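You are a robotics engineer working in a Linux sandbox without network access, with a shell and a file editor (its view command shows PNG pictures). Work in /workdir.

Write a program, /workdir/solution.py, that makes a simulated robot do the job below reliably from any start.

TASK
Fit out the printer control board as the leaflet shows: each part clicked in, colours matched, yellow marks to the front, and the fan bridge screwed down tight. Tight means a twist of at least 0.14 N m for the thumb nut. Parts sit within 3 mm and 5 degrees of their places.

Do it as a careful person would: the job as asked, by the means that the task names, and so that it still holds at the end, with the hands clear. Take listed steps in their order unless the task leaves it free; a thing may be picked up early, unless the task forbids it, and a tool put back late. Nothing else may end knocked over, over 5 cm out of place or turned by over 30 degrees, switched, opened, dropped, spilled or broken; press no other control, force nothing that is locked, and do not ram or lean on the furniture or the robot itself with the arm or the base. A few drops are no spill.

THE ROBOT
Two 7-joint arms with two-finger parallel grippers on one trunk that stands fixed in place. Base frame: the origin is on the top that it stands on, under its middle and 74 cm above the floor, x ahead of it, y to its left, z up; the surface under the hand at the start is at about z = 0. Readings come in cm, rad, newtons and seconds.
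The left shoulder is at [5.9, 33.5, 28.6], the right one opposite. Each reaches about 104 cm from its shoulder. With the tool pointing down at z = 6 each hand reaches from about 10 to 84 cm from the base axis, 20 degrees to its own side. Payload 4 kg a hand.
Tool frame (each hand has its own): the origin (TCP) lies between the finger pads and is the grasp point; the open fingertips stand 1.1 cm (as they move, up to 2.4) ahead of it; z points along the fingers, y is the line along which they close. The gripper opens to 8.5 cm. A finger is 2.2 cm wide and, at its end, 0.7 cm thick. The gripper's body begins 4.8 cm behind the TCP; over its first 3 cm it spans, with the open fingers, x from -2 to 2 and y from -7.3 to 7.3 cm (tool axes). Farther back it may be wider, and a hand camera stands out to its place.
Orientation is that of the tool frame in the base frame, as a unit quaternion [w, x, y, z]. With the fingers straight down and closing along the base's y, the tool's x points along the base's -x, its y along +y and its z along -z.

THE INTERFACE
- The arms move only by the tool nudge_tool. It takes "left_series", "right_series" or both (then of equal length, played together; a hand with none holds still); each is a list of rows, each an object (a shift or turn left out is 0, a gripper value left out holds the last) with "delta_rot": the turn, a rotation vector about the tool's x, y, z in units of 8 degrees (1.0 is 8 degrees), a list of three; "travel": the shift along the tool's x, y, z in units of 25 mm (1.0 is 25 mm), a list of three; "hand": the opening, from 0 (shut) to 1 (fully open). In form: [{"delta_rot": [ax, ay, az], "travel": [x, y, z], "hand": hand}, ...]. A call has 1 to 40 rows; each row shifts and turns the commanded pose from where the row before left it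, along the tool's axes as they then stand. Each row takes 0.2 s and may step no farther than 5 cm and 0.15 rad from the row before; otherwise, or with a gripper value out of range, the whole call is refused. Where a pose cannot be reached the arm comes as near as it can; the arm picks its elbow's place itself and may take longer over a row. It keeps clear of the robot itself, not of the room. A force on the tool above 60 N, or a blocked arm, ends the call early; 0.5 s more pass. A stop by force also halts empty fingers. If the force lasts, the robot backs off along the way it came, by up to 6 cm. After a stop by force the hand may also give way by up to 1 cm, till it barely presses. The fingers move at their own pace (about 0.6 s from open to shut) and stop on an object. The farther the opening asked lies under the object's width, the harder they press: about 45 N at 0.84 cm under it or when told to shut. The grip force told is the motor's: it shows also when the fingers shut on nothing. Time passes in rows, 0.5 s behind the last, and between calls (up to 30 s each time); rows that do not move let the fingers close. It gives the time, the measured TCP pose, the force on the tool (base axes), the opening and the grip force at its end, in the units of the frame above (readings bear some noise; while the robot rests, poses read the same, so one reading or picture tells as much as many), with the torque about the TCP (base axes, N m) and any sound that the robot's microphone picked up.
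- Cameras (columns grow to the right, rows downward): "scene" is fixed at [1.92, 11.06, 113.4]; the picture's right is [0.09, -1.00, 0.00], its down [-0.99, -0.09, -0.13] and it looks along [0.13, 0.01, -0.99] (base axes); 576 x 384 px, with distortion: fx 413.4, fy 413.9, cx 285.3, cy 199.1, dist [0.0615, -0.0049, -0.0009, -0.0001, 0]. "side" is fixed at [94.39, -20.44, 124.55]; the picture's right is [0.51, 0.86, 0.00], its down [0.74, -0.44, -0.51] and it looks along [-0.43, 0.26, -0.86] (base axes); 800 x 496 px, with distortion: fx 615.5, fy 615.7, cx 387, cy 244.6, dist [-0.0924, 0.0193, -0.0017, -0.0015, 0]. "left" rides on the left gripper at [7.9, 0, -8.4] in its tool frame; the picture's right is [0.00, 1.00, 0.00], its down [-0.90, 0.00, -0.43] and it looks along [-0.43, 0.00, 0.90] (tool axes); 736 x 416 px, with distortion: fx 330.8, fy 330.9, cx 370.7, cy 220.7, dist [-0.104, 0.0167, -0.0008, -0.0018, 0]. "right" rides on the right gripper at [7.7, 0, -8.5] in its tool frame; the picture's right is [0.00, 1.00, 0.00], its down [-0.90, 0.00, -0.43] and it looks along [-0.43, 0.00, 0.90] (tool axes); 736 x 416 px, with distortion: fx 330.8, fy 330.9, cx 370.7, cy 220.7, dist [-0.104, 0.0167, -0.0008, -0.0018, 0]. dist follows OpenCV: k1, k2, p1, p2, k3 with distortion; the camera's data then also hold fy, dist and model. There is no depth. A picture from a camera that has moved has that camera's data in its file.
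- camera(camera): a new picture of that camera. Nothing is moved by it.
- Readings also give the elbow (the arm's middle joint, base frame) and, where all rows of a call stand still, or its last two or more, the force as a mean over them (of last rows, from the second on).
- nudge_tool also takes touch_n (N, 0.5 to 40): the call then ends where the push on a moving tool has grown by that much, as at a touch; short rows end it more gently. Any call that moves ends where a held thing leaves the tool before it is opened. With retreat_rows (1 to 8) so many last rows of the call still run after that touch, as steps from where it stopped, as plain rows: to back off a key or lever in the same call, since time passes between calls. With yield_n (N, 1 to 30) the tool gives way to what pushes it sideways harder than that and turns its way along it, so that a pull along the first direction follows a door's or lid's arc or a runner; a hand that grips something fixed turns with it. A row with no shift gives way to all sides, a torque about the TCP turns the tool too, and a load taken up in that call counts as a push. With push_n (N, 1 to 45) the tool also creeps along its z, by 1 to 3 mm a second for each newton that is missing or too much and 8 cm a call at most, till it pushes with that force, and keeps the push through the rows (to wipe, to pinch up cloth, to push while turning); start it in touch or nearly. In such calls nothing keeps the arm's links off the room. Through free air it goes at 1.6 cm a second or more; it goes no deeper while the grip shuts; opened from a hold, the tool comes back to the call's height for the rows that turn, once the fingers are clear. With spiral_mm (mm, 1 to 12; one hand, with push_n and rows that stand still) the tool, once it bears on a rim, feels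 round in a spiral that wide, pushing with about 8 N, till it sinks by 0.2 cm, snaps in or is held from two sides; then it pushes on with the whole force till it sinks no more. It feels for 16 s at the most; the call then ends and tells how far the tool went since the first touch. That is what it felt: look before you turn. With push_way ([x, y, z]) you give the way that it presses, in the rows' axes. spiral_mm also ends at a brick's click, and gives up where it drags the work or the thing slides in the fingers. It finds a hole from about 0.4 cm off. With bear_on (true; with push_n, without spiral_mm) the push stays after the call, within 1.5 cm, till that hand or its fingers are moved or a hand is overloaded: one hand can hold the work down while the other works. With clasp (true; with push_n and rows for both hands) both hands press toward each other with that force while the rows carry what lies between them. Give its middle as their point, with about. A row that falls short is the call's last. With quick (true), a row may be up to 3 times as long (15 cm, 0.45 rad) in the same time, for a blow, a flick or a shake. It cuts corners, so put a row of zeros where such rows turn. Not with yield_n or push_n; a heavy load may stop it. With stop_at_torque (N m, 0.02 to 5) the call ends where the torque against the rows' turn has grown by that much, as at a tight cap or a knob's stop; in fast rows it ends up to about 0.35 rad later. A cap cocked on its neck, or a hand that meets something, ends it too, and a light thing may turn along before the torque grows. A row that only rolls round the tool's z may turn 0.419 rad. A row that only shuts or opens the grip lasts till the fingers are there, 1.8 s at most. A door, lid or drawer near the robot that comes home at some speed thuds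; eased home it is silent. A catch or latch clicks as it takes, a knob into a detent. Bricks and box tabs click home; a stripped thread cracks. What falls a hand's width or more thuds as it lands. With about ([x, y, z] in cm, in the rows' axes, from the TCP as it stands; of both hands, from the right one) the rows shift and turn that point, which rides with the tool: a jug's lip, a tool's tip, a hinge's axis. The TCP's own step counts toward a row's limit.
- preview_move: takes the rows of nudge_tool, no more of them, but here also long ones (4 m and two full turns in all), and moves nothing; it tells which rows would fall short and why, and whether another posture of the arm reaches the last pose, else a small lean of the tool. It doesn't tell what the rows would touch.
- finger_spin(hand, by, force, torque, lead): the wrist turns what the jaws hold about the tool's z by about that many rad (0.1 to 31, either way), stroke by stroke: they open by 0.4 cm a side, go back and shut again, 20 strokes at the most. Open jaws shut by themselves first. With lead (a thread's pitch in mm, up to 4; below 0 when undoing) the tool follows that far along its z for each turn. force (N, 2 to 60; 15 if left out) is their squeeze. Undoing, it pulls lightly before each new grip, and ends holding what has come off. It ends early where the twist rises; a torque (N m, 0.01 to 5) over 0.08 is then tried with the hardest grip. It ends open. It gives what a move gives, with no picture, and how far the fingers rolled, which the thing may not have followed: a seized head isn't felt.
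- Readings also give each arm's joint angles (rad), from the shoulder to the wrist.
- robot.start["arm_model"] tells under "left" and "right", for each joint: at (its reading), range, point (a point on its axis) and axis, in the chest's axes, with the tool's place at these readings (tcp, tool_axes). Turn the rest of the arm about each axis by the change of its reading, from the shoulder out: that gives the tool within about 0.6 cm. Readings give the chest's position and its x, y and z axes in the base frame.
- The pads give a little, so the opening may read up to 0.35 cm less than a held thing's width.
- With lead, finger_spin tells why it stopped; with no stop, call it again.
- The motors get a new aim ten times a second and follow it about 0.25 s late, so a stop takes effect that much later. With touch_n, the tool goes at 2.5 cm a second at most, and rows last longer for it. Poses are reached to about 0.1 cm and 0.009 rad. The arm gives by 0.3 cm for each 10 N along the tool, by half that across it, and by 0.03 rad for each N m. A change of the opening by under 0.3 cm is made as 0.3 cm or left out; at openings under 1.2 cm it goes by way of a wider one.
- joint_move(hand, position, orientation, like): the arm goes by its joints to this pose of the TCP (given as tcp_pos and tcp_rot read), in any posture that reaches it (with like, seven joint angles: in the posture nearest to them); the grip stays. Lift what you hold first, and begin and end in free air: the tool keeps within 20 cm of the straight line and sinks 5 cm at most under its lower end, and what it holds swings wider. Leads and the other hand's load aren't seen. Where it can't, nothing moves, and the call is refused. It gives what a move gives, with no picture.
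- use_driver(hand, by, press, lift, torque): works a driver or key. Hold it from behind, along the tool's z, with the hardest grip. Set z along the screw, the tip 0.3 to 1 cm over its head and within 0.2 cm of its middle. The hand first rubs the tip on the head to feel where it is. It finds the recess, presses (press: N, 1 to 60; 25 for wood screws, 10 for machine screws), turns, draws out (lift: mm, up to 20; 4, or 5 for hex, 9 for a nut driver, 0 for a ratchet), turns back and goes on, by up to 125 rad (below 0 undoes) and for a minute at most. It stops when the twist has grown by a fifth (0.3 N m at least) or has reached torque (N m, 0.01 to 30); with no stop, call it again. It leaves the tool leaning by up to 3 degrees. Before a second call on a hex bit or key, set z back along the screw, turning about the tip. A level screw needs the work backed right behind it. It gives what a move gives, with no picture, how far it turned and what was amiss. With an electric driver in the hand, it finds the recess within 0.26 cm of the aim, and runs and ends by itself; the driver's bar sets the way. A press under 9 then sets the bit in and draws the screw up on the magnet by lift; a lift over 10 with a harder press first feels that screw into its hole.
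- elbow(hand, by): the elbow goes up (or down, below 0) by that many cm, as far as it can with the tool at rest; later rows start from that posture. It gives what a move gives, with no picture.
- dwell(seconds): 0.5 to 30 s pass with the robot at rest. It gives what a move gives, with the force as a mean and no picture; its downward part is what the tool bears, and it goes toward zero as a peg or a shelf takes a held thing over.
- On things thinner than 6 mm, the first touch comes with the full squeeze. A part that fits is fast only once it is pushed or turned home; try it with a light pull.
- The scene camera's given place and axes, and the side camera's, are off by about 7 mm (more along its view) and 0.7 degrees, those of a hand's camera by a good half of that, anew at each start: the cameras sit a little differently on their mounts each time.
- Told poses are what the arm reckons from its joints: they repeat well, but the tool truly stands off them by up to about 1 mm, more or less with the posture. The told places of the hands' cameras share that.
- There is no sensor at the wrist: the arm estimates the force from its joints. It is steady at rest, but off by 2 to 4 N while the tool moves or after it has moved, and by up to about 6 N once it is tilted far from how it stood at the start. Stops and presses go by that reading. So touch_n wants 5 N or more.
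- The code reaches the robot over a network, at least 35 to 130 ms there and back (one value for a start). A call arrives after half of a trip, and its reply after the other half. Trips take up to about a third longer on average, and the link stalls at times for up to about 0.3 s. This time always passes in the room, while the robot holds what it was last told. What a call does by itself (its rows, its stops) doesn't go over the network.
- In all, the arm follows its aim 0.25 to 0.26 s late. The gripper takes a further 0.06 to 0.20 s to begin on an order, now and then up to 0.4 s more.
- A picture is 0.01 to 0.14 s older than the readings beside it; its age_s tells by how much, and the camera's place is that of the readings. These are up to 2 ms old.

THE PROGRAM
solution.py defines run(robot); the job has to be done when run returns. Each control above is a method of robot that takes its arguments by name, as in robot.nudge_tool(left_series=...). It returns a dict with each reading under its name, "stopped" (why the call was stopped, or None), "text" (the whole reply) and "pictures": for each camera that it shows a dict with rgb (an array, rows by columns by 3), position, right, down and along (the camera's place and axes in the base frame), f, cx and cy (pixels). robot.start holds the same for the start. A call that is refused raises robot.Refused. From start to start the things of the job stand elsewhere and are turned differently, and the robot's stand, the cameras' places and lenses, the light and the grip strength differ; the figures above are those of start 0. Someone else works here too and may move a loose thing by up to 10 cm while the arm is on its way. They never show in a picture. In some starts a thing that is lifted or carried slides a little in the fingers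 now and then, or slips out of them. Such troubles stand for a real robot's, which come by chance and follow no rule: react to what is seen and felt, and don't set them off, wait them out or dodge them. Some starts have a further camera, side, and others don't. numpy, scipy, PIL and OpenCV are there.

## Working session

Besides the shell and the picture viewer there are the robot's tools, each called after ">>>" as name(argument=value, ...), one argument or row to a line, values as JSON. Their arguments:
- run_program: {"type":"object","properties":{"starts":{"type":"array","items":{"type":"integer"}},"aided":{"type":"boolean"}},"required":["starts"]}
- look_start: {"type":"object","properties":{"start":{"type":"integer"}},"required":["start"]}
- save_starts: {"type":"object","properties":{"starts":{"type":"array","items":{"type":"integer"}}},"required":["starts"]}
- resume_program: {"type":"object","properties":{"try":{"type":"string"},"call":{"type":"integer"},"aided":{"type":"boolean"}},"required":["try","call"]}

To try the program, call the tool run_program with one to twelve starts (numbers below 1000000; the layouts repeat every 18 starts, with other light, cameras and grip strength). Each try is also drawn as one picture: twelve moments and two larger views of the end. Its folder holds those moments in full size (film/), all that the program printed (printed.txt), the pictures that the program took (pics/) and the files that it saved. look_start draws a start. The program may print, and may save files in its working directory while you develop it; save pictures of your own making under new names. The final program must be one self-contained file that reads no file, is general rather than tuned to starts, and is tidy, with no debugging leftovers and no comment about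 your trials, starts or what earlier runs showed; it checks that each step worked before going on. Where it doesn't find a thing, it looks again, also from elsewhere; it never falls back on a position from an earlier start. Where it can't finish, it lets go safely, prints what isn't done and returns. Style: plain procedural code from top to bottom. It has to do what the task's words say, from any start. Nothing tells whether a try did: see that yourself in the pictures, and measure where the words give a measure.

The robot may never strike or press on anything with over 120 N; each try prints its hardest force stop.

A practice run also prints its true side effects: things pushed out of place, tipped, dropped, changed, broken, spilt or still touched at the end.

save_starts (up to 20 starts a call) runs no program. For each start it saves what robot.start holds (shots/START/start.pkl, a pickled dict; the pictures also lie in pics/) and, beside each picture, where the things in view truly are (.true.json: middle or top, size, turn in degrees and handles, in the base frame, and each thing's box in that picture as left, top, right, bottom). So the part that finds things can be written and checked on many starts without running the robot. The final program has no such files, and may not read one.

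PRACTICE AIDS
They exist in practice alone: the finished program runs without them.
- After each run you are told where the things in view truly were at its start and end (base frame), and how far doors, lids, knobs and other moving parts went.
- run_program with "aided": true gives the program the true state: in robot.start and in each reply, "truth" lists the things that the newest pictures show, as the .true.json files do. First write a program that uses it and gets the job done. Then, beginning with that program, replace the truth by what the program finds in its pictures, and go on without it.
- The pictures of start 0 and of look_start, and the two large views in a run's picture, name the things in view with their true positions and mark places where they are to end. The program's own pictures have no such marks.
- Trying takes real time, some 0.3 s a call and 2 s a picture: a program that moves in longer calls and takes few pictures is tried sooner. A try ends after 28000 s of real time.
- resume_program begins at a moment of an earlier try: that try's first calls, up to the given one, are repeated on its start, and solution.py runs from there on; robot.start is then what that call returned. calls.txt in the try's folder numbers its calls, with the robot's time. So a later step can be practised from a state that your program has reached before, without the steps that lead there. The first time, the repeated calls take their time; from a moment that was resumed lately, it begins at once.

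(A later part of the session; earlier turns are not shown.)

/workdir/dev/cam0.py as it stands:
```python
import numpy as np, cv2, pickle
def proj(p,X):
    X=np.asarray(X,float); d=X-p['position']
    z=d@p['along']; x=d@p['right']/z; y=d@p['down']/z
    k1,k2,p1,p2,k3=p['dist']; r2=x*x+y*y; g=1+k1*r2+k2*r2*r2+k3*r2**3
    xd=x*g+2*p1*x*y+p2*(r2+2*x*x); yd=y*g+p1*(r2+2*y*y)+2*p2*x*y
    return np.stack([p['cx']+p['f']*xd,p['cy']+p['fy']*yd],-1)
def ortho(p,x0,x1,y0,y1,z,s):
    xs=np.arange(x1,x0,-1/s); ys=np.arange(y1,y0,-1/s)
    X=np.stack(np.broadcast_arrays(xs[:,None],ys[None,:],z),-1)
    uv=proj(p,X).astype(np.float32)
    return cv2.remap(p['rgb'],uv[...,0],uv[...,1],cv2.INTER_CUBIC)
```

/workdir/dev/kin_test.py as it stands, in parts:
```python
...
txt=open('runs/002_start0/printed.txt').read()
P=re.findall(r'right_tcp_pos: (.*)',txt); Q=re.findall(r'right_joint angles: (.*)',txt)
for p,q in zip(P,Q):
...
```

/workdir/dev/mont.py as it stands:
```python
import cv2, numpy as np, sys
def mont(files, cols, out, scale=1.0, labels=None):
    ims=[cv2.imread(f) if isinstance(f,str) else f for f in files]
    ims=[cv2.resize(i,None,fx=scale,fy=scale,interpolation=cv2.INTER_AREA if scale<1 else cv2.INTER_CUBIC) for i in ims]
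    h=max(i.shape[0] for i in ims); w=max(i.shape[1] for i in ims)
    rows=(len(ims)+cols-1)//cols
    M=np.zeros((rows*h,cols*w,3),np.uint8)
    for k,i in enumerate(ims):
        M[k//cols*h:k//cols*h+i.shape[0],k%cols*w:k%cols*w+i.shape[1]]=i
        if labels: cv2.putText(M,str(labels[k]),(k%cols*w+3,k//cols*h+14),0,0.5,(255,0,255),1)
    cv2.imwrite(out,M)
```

View /workdir/viz/a.png

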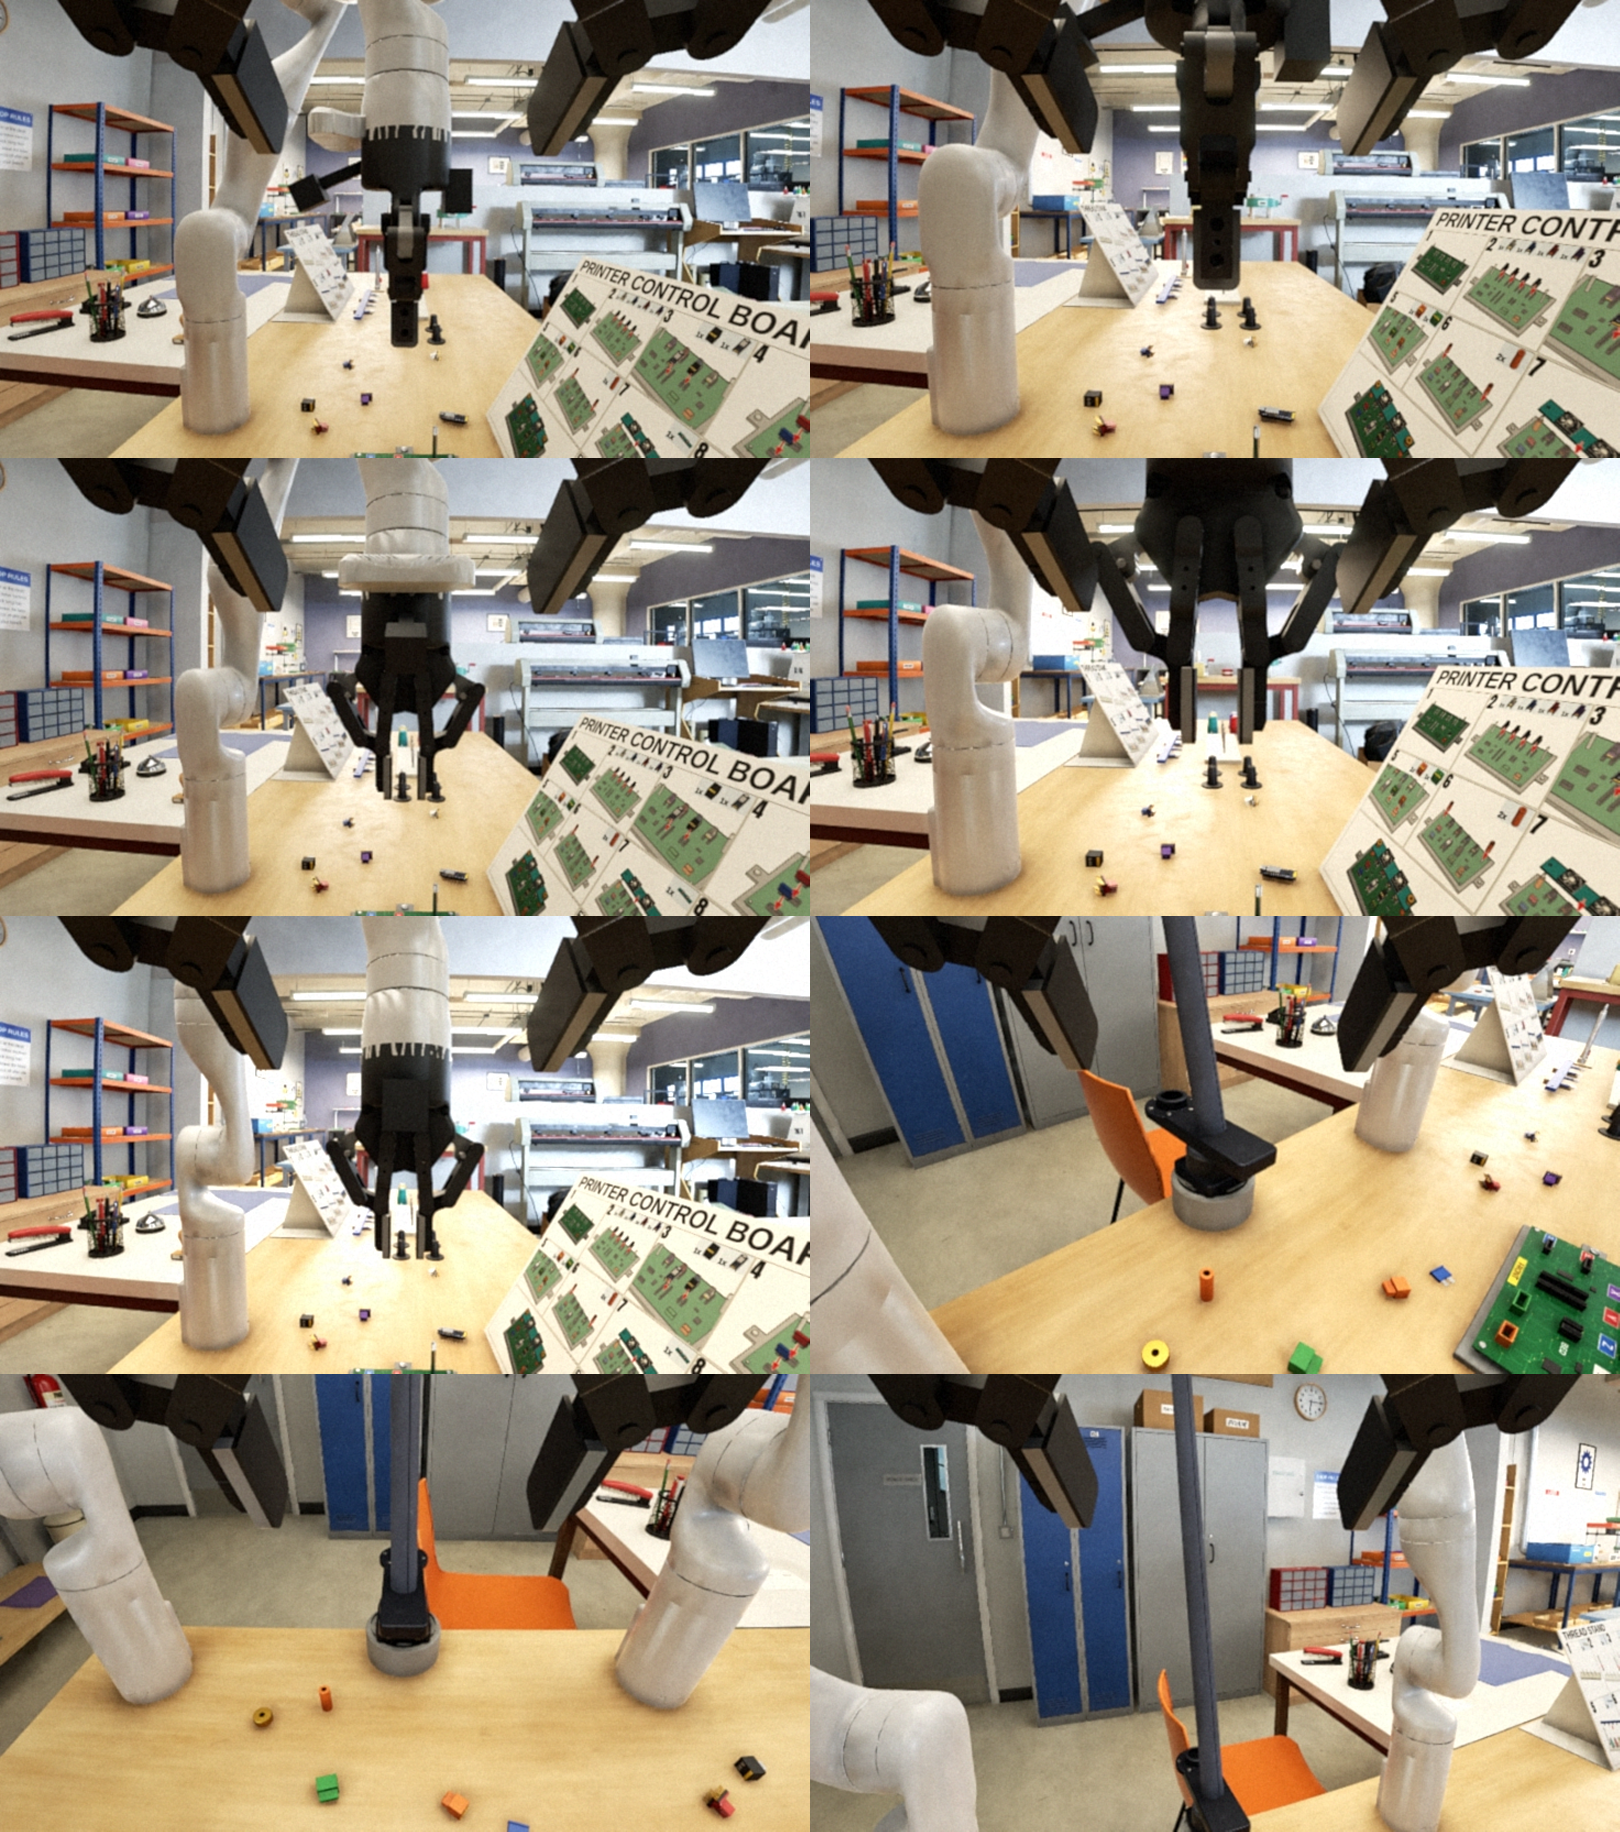

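```bash
cd /workdir; cat >> dev/cam0.py <<'E'
def plane(p,o,u,v,ur,vr,s,grid=2,gamma=1.0):
    o,u,v=map(np.array,(o,u,v))
    us=np.arange(ur[0],ur[1],1/s); vs=np.arange(vr[1],vr[0],-1/s)
    X=o+us[None,:,None]*u+vs[:,None,None]*v
    uv=proj(p,X).astype(np.float32)
    im=cv2.remap(p['rgb'],uv[...,0],uv[...,1],cv2.INTER_CUBIC)[:,:,::-1].copy()
    im=(255*(im/255.)**gamma).astype(np.uint8)
    if grid:
        ov=im.copy()
        for a in np.arange(np.ceil(ur[0]/grid)*grid,ur[1],grid):
            x=int(round((a-ur[0])*s)); cv2.line(ov,(x,0),(x,len(vs)),(0,255,255),1); cv2.putText(im,'%g'%round(a,2),(x+1,10),0,0.35,(255,0,255),1);cv2.putText(ov,'%g'%round(a,2),(x+1,10),0,0.35,(255,0,255),1)
        for a in np.arange(np.ceil(vr[0]/grid)*grid,vr[1],grid):
            y=int(round((vr[1]-a)*s)); cv2.line(ov,(0,y),(len(us),y),(0,255,255),1); cv2.putText(im,'%g'%round(a,2),(0,y-1),0,0.35,(255,0,255),1); cv2.putText(ov,'%g'%round(a,2),(0,y-1),0,0.35,(255,0,255),1)
        im=cv2.addWeighted(im,.7,ov,.3,0)
    return im
E
python3 - <<'E'
import sys,cv2,pickle,numpy as np; sys.path.insert(0,'/workdir/dev')
from mont import *; from cam0 import *
L=[l for l in pickle.load(open('/workdir/runs/005_start0/log.pkl','rb')) if l['name']!='board']
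ims=[plane(L[0]['pic'],[35,10,25],[1,0,0],[0,0,1],(-12,10),(-4,30),20,gamma=.5),
plane(L[2]['pic'],[35,10,25],[1,0,0],[0,0,1],(-10,10),(-4,30),20,gamma=.5),
plane(L[4]['pic'],[35,10,25],[1,0,0],[0,0,1],(-10,10),(-4,30),20,gamma=.5),
plane(L[5]['pic'],[0,0,0],[1,0,0],[0,0,1],(-16,12),(-3,35),17,gamma=.6),
plane(L[1]['pic'],[35,8.5,25],[1,0,0],[0,0,1],(-4,4),(-3,9),55,1,gamma=.4),
plane(L[3]['pic'],[33.9+1.1,8.9,25],[1,0,0],[0,0,1],(-4,4),(-3,9),55,1,gamma=.4),
plane(L[6]['pic'],[0,0,0],[0,1,0],[0,0,1],(-12,12),(-3,35),17,gamma=.6),
plane(L[7]['pic'],[0,0,0],[1,0,0],[0,0,1],(-20,12),(0,70),9,5,gamma=.6)]
mont(ims,4,'viz/a.png')
E
```

```text
(no output)
```

View /workdir/viz/a.png

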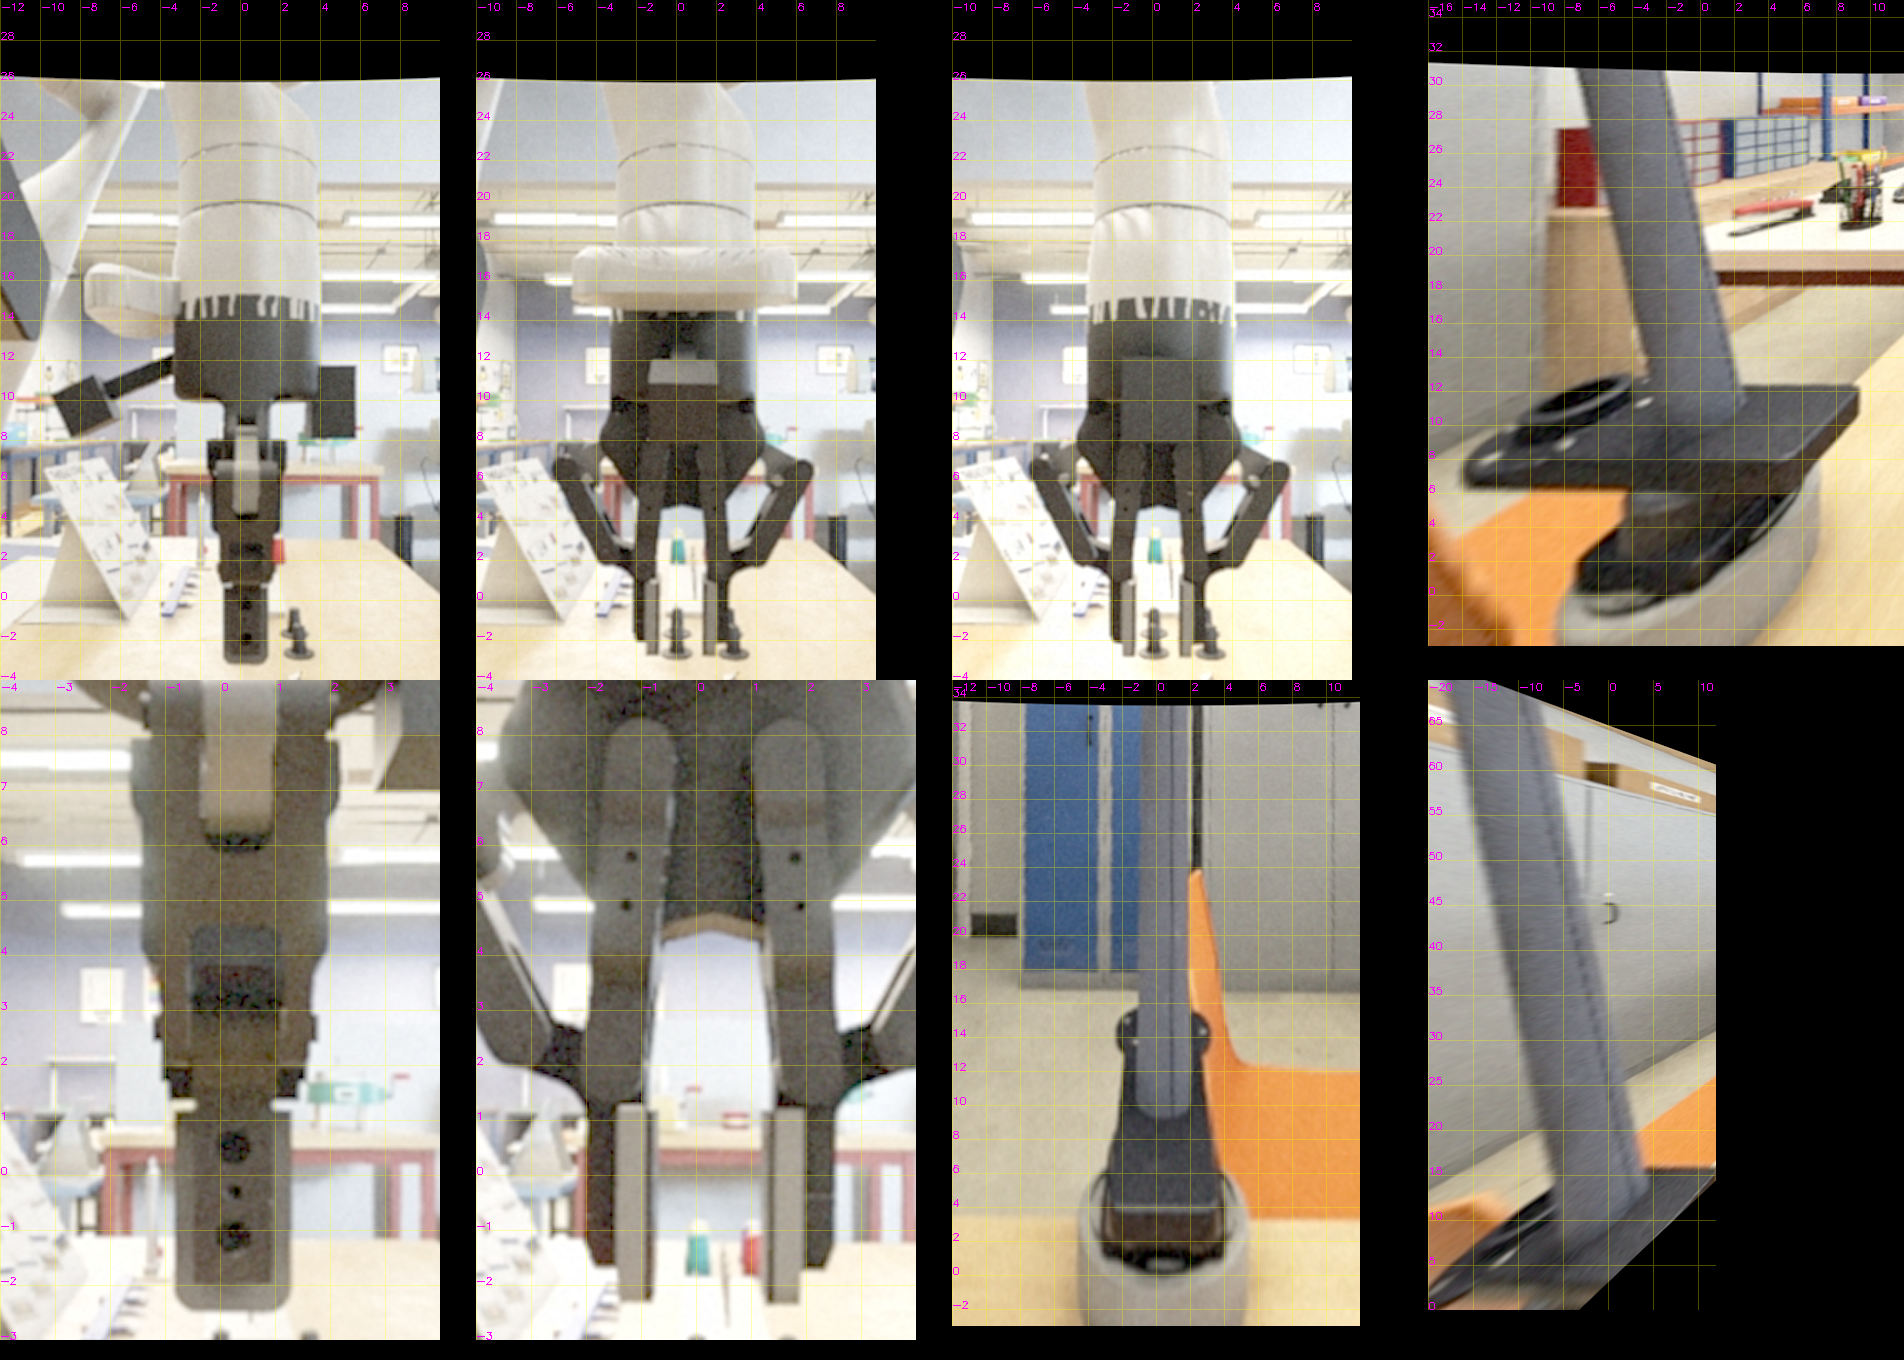

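```bash
cd /workdir; cat > dev/sfm.py <<'E'
# rough hand-eye + plane height from patches of the board's print
import sys,cv2,pickle,numpy as np; sys.path.insert(0,'/workdir/dev')
from cam0 import *; from mont import *
from scipy.spatial.transform import Rotation as Rot
from scipy.optimize import least_squares
np.set_printoptions(precision=3,suppress=True,linewidth=150)
def Rq(q): return Rot.from_quat([q[1],q[2],q[3],q[0]]).as_matrix()
def adj(p,d):
    C=np.stack([p['right'],p['down'],p['along']],1); q=dict(p)
    q['position']=p['position']+C@d[:3]; C=C@Rot.from_rotvec(d[3:6]).as_matrix()
    q['right'],q['down'],q['along']=C.T; return q
def patch(p,c,z,s=25,w=1.3,h=1.0):
    return plane(p,[c[0],c[1],z],[0,-1,0],[1,0,0],(-w,w),(-h,h),s,grid=0)
if __name__=='__main__':
    L=[l for l in pickle.load(open(sys.argv[1],'rb')) if l['name']=='board']
    for h in ('right','left'):
        l=[l for l in L if l['hand']==h][1]
        R=Rq(l['r'][h+'_tcp_rot']); p=l['pic']
        print(h,R.T@(p['position']-l['r'][h+'_tcp_pos']),R.T@p['along'],R.T@p['right'])
    cv2.imwrite('viz/a.png',np.vstack([plane(L[k]['pic'],[35.5,14,1.2],[0,-1,0],[1,0,0],(-14,14),(-8,8),50,1) for k in (1,7)]))
E
python3 dev/sfm.py runs/005_start0/log.pkl
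```

```text
right [ 7.663  0.066 -8.416] [-0.431 -0.001  0.902] [0.001 1.    0.001]
left [ 7.823  0.042 -8.382] [-0.432 -0.     0.902] [0. 1. 0.]
```

View /workdir/viz/a.png

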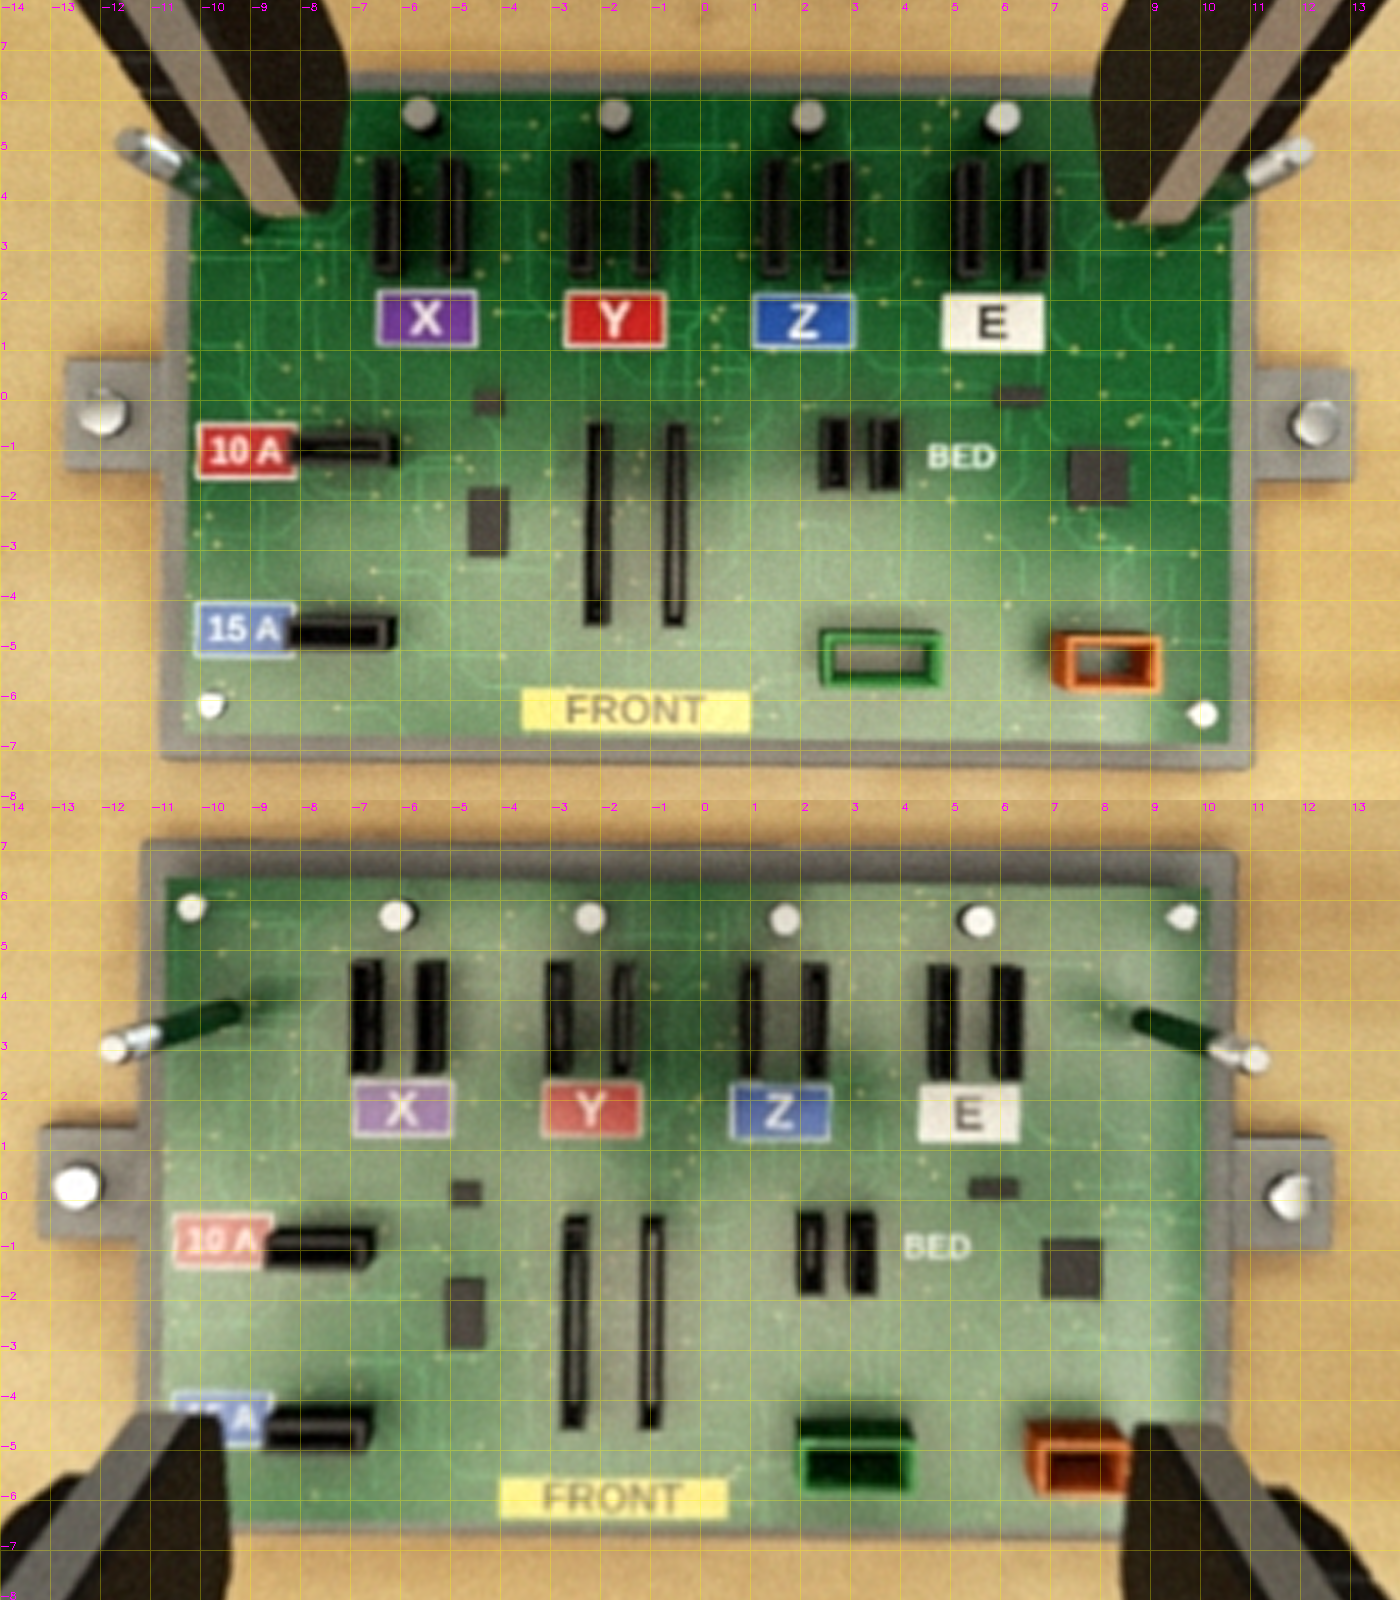

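```bash
cd /workdir; python3 - <<'E'
import sys; sys.path.insert(0,'/workdir/dev')
from sfm import *
for run in ('005_start0','005_start18'):
  L=[l for l in pickle.load(open(f'runs/{run}/log.pkl','rb')) if l['name']=='board']
  for h in ('right','left'):
    A=[]
    for l in L:
        if l['hand']!=h: continue
        R=Rq(l['r'][h+'_tcp_rot']); p=l['pic']; im=p['rgb'].reshape(-1,3).astype(float)
        m=(im[:,0]>im[:,1]*1.08)&(im[:,1]>im[:,2]*1.15)&(im[:,0]>110)
        A.append(np.r_[R.T@(p['position']-l['r'][h+'_tcp_pos']),R.T@p['along'],R.T@p['right'],np.median(im[m],0),im.mean()])
    A=np.array(A); print(h,A.mean(0)); print('   sd',A.std(0))
for i in list(range(18))+[18,19,20,36,1000,54321]:
    d=pickle.load(open(f'shots/{i}/start.pkl','rb')); s=''
    for h in ('left','right'):
        im=d['pictures'][h]['rgb'][:250].reshape(-1,3).astype(float)
        m=(im[:,0]>im[:,1]*1.05)&(im[:,1]>im[:,2]*1.1)&(im[:,0]>90)
        c=np.median(im[m],0); p=d['pictures'][h]; R=Rq(d[h+'_tcp_rot'])
        s+=f"  {c} {c/c[1]} {R.T@(p['position']-d[h+'_tcp_pos'])} f{p['f']}"
    print(i,s)
E
```

```text
right [  7.659   0.026  -8.398  -0.43   -0.      0.903   0.      1.      0.001 216.308 183.769 122.231 140.447]
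   sd [0.038 0.035 0.014 0.001 0.001 0.    0.001 0.    0.001 5.648 5.659 5.25  5.451]
left [  7.856   0.043  -8.346  -0.43    0.      0.903   0.      1.     -0.    210.077 177.077 118.538 132.838]
   sd [0.069 0.054 0.022 0.001 0.001 0.    0.    0.    0.001 9.603 8.109 6.246 9.577]
right [  7.698  -0.015  -8.399  -0.431  -0.      0.903  -0.001   1.     -0.    180.154 152.077 108.308 116.847]
   sd [0.029 0.037 0.022 0.001 0.001 0.001 0.001 0.    0.001 7.853 7.353 5.743 8.643]
left [  7.701  -0.02   -8.426  -0.431  -0.      0.902  -0.001   1.     -0.    172.615 140.538  98.538 106.423]
   sd [0.058 0.057 0.018 0.001 0.001 0.    0.001 0.    0.001 7.499 6.979 5.329 5.998]
0   [219. 185. 123.] [1.184 1.    0.665] [ 7.77   0.103 -8.32 ] f330.8  [223. 190. 127.] [1.174 1.    0.668] [ 7.66  0.06 -8.42] f330.8
1   [205. 180. 131.] [1.139 1.    0.728] [ 7.62  0.01 -8.43] f330.8  [217. 191. 136.] [1.136 1.    0.712] [ 7.64  0.03 -8.43] f330.8
2   [159. 122.  77.] [1.303 1.    0.631] [ 7.65  -0.082 -8.42 ] f330.8  [174. 137.  90.] [1.27  1.    0.657] [ 7.59   0.005 -8.23 ] f330.8
3   [155. 131.  92.] [1.183 1.    0.702] [ 7.59 -0.02 -8.44] f330.8  [180. 145. 100.] [1.241 1.    0.69 ] [ 7.63  0.03 -8.4 ] f330.8
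4   [206. 171. 121.] [1.205 1.    0.708] [ 7.73 -0.03 -8.43] f330.8  [189. 150. 102.] [1.26 1.   0.68] [ 7.67 -0.04 -8.45] f330.8
5   [182. 151.  98.] [1.205 1.    0.649] [ 7.67 -0.06 -8.46] f330.8  [201. 160. 103.] [1.256 1.    0.644] [ 7.65  -0.045 -8.43 ] f330.8
6   [186. 157. 103.] [1.185 1.    0.656] [ 7.73 -0.03 -8.47] f330.8  [180. 150.  96.] [1.2  1.   0.64] [ 7.71  -0.018 -8.41 ] f330.8
7   [232. 204. 150.] [1.137 1.    0.735] [ 7.75  0.02 -8.44] f330.8  [221. 197. 147.] [1.122 1.    0.746] [ 7.75  -0.029 -8.41 ] f330.8
8   [214. 166. 105.] [1.289 1.    0.633] [ 7.653 -0.075 -8.405] f330.8  [195. 155. 104.] [1.258 1.    0.671] [ 7.623 -0.03  -8.425] f330.8
9   [155. 127.  84.] [1.22  1.    0.661] [ 7.703  0.075 -8.455] f330.8  [180. 143.  97.] [1.259 1.    0.678] [ 7.703  0.011 -8.425] f330.8
10   [156. 129.  86.] [1.209 1.    0.667] [ 7.7  -0.07 -8.44] f330.8  [153. 123.  79.] [1.244 1.    0.642] [ 7.717 -0.033 -8.415] f330.8
11   [184. 149.  96.] [1.235 1.    0.644] [ 7.657  0.05  -8.435] f330.8  [197. 161. 106.] [1.224 1.    0.658] [ 7.7   0.05 -8.39] f330.8
12   [197. 170. 122.] [1.159 1.    0.718] [ 7.63  -0.025 -8.44 ] f330.8  [199. 175. 129.] [1.137 1.    0.737] [ 7.65   0.022 -8.41 ] f330.8
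13   [190. 163. 110.] [1.166 1.    0.675] [ 7.767  0.038 -8.435] f330.8  [229. 176. 116.] [1.301 1.    0.659] [ 7.74  0.01 -8.41] f330.8
14   [157. 129.  86.] [1.217 1.    0.667] [ 7.63   0.033 -8.45 ] f330.8  [179. 148. 100.] [1.209 1.    0.676] [ 7.68  0.01 -8.41] f330.8
15   [223. 190. 136.] [1.174 1.    0.716] [ 7.63  0.04 -8.42] f330.8  [183. 167. 121.] [1.096 1.    0.725] [ 7.673  0.023 -8.405] f330.8
16   [177. 144.  93.] [1.229 1.    0.646] [ 7.75 -0.03 -8.45] f330.8  [159. 130.  85.] [1.223 1.    0.654] [ 7.69  -0.035 -8.38 ] f330.8
17   [166. 134.  86.] [1.239 1.    0.642] [ 7.623 -0.036 -8.425] f330.8  [160. 129.  83.] [1.24  1.    0.643] [ 7.66 -0.01 -8.41] f330.8
18   [171. 140.  98.] [1.221 1.    0.7  ] [ 7.78 -0.02 -8.42] f330.8  [160. 135.  95.] [1.185 1.    0.704] [ 7.71  -0.019 -8.42 ] f330.8
19   [165. 132.  88.] [1.25  1.    0.667] [ 7.63  0.   -8.42] f330.8  [149. 120.  79.] [1.242 1.    0.658] [ 7.64  0.   -8.4 ] f330.8
20   [176. 152. 102.] [1.158 1.    0.671] [ 7.62 -0.08 -8.42] f330.8  [206. 178. 123.] [1.157 1.    0.691] [ 7.66 -0.04 -8.41] f330.8
36   [193. 148.  91.] [1.304 1.    0.615] [ 7.7   0.09 -8.42] f330.8  [178. 143.  91.] [1.245 1.    0.636] [ 7.753  0.074 -8.426] f330.8
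1000   [171. 135.  87.] [1.267 1.    0.644] [ 7.613 -0.007 -8.435] f330.8  [152. 120.  77.] [1.267 1.    0.642] [ 7.65 -0.02 -8.41] f330.8
54321   [162. 134.  87.] [1.209 1.    0.649] [ 7.727 -0.053 -8.415] f330.8  [166. 137.  87.] [1.212 1.    0.635] [ 7.71 -0.04 -8.38] f330.8
```

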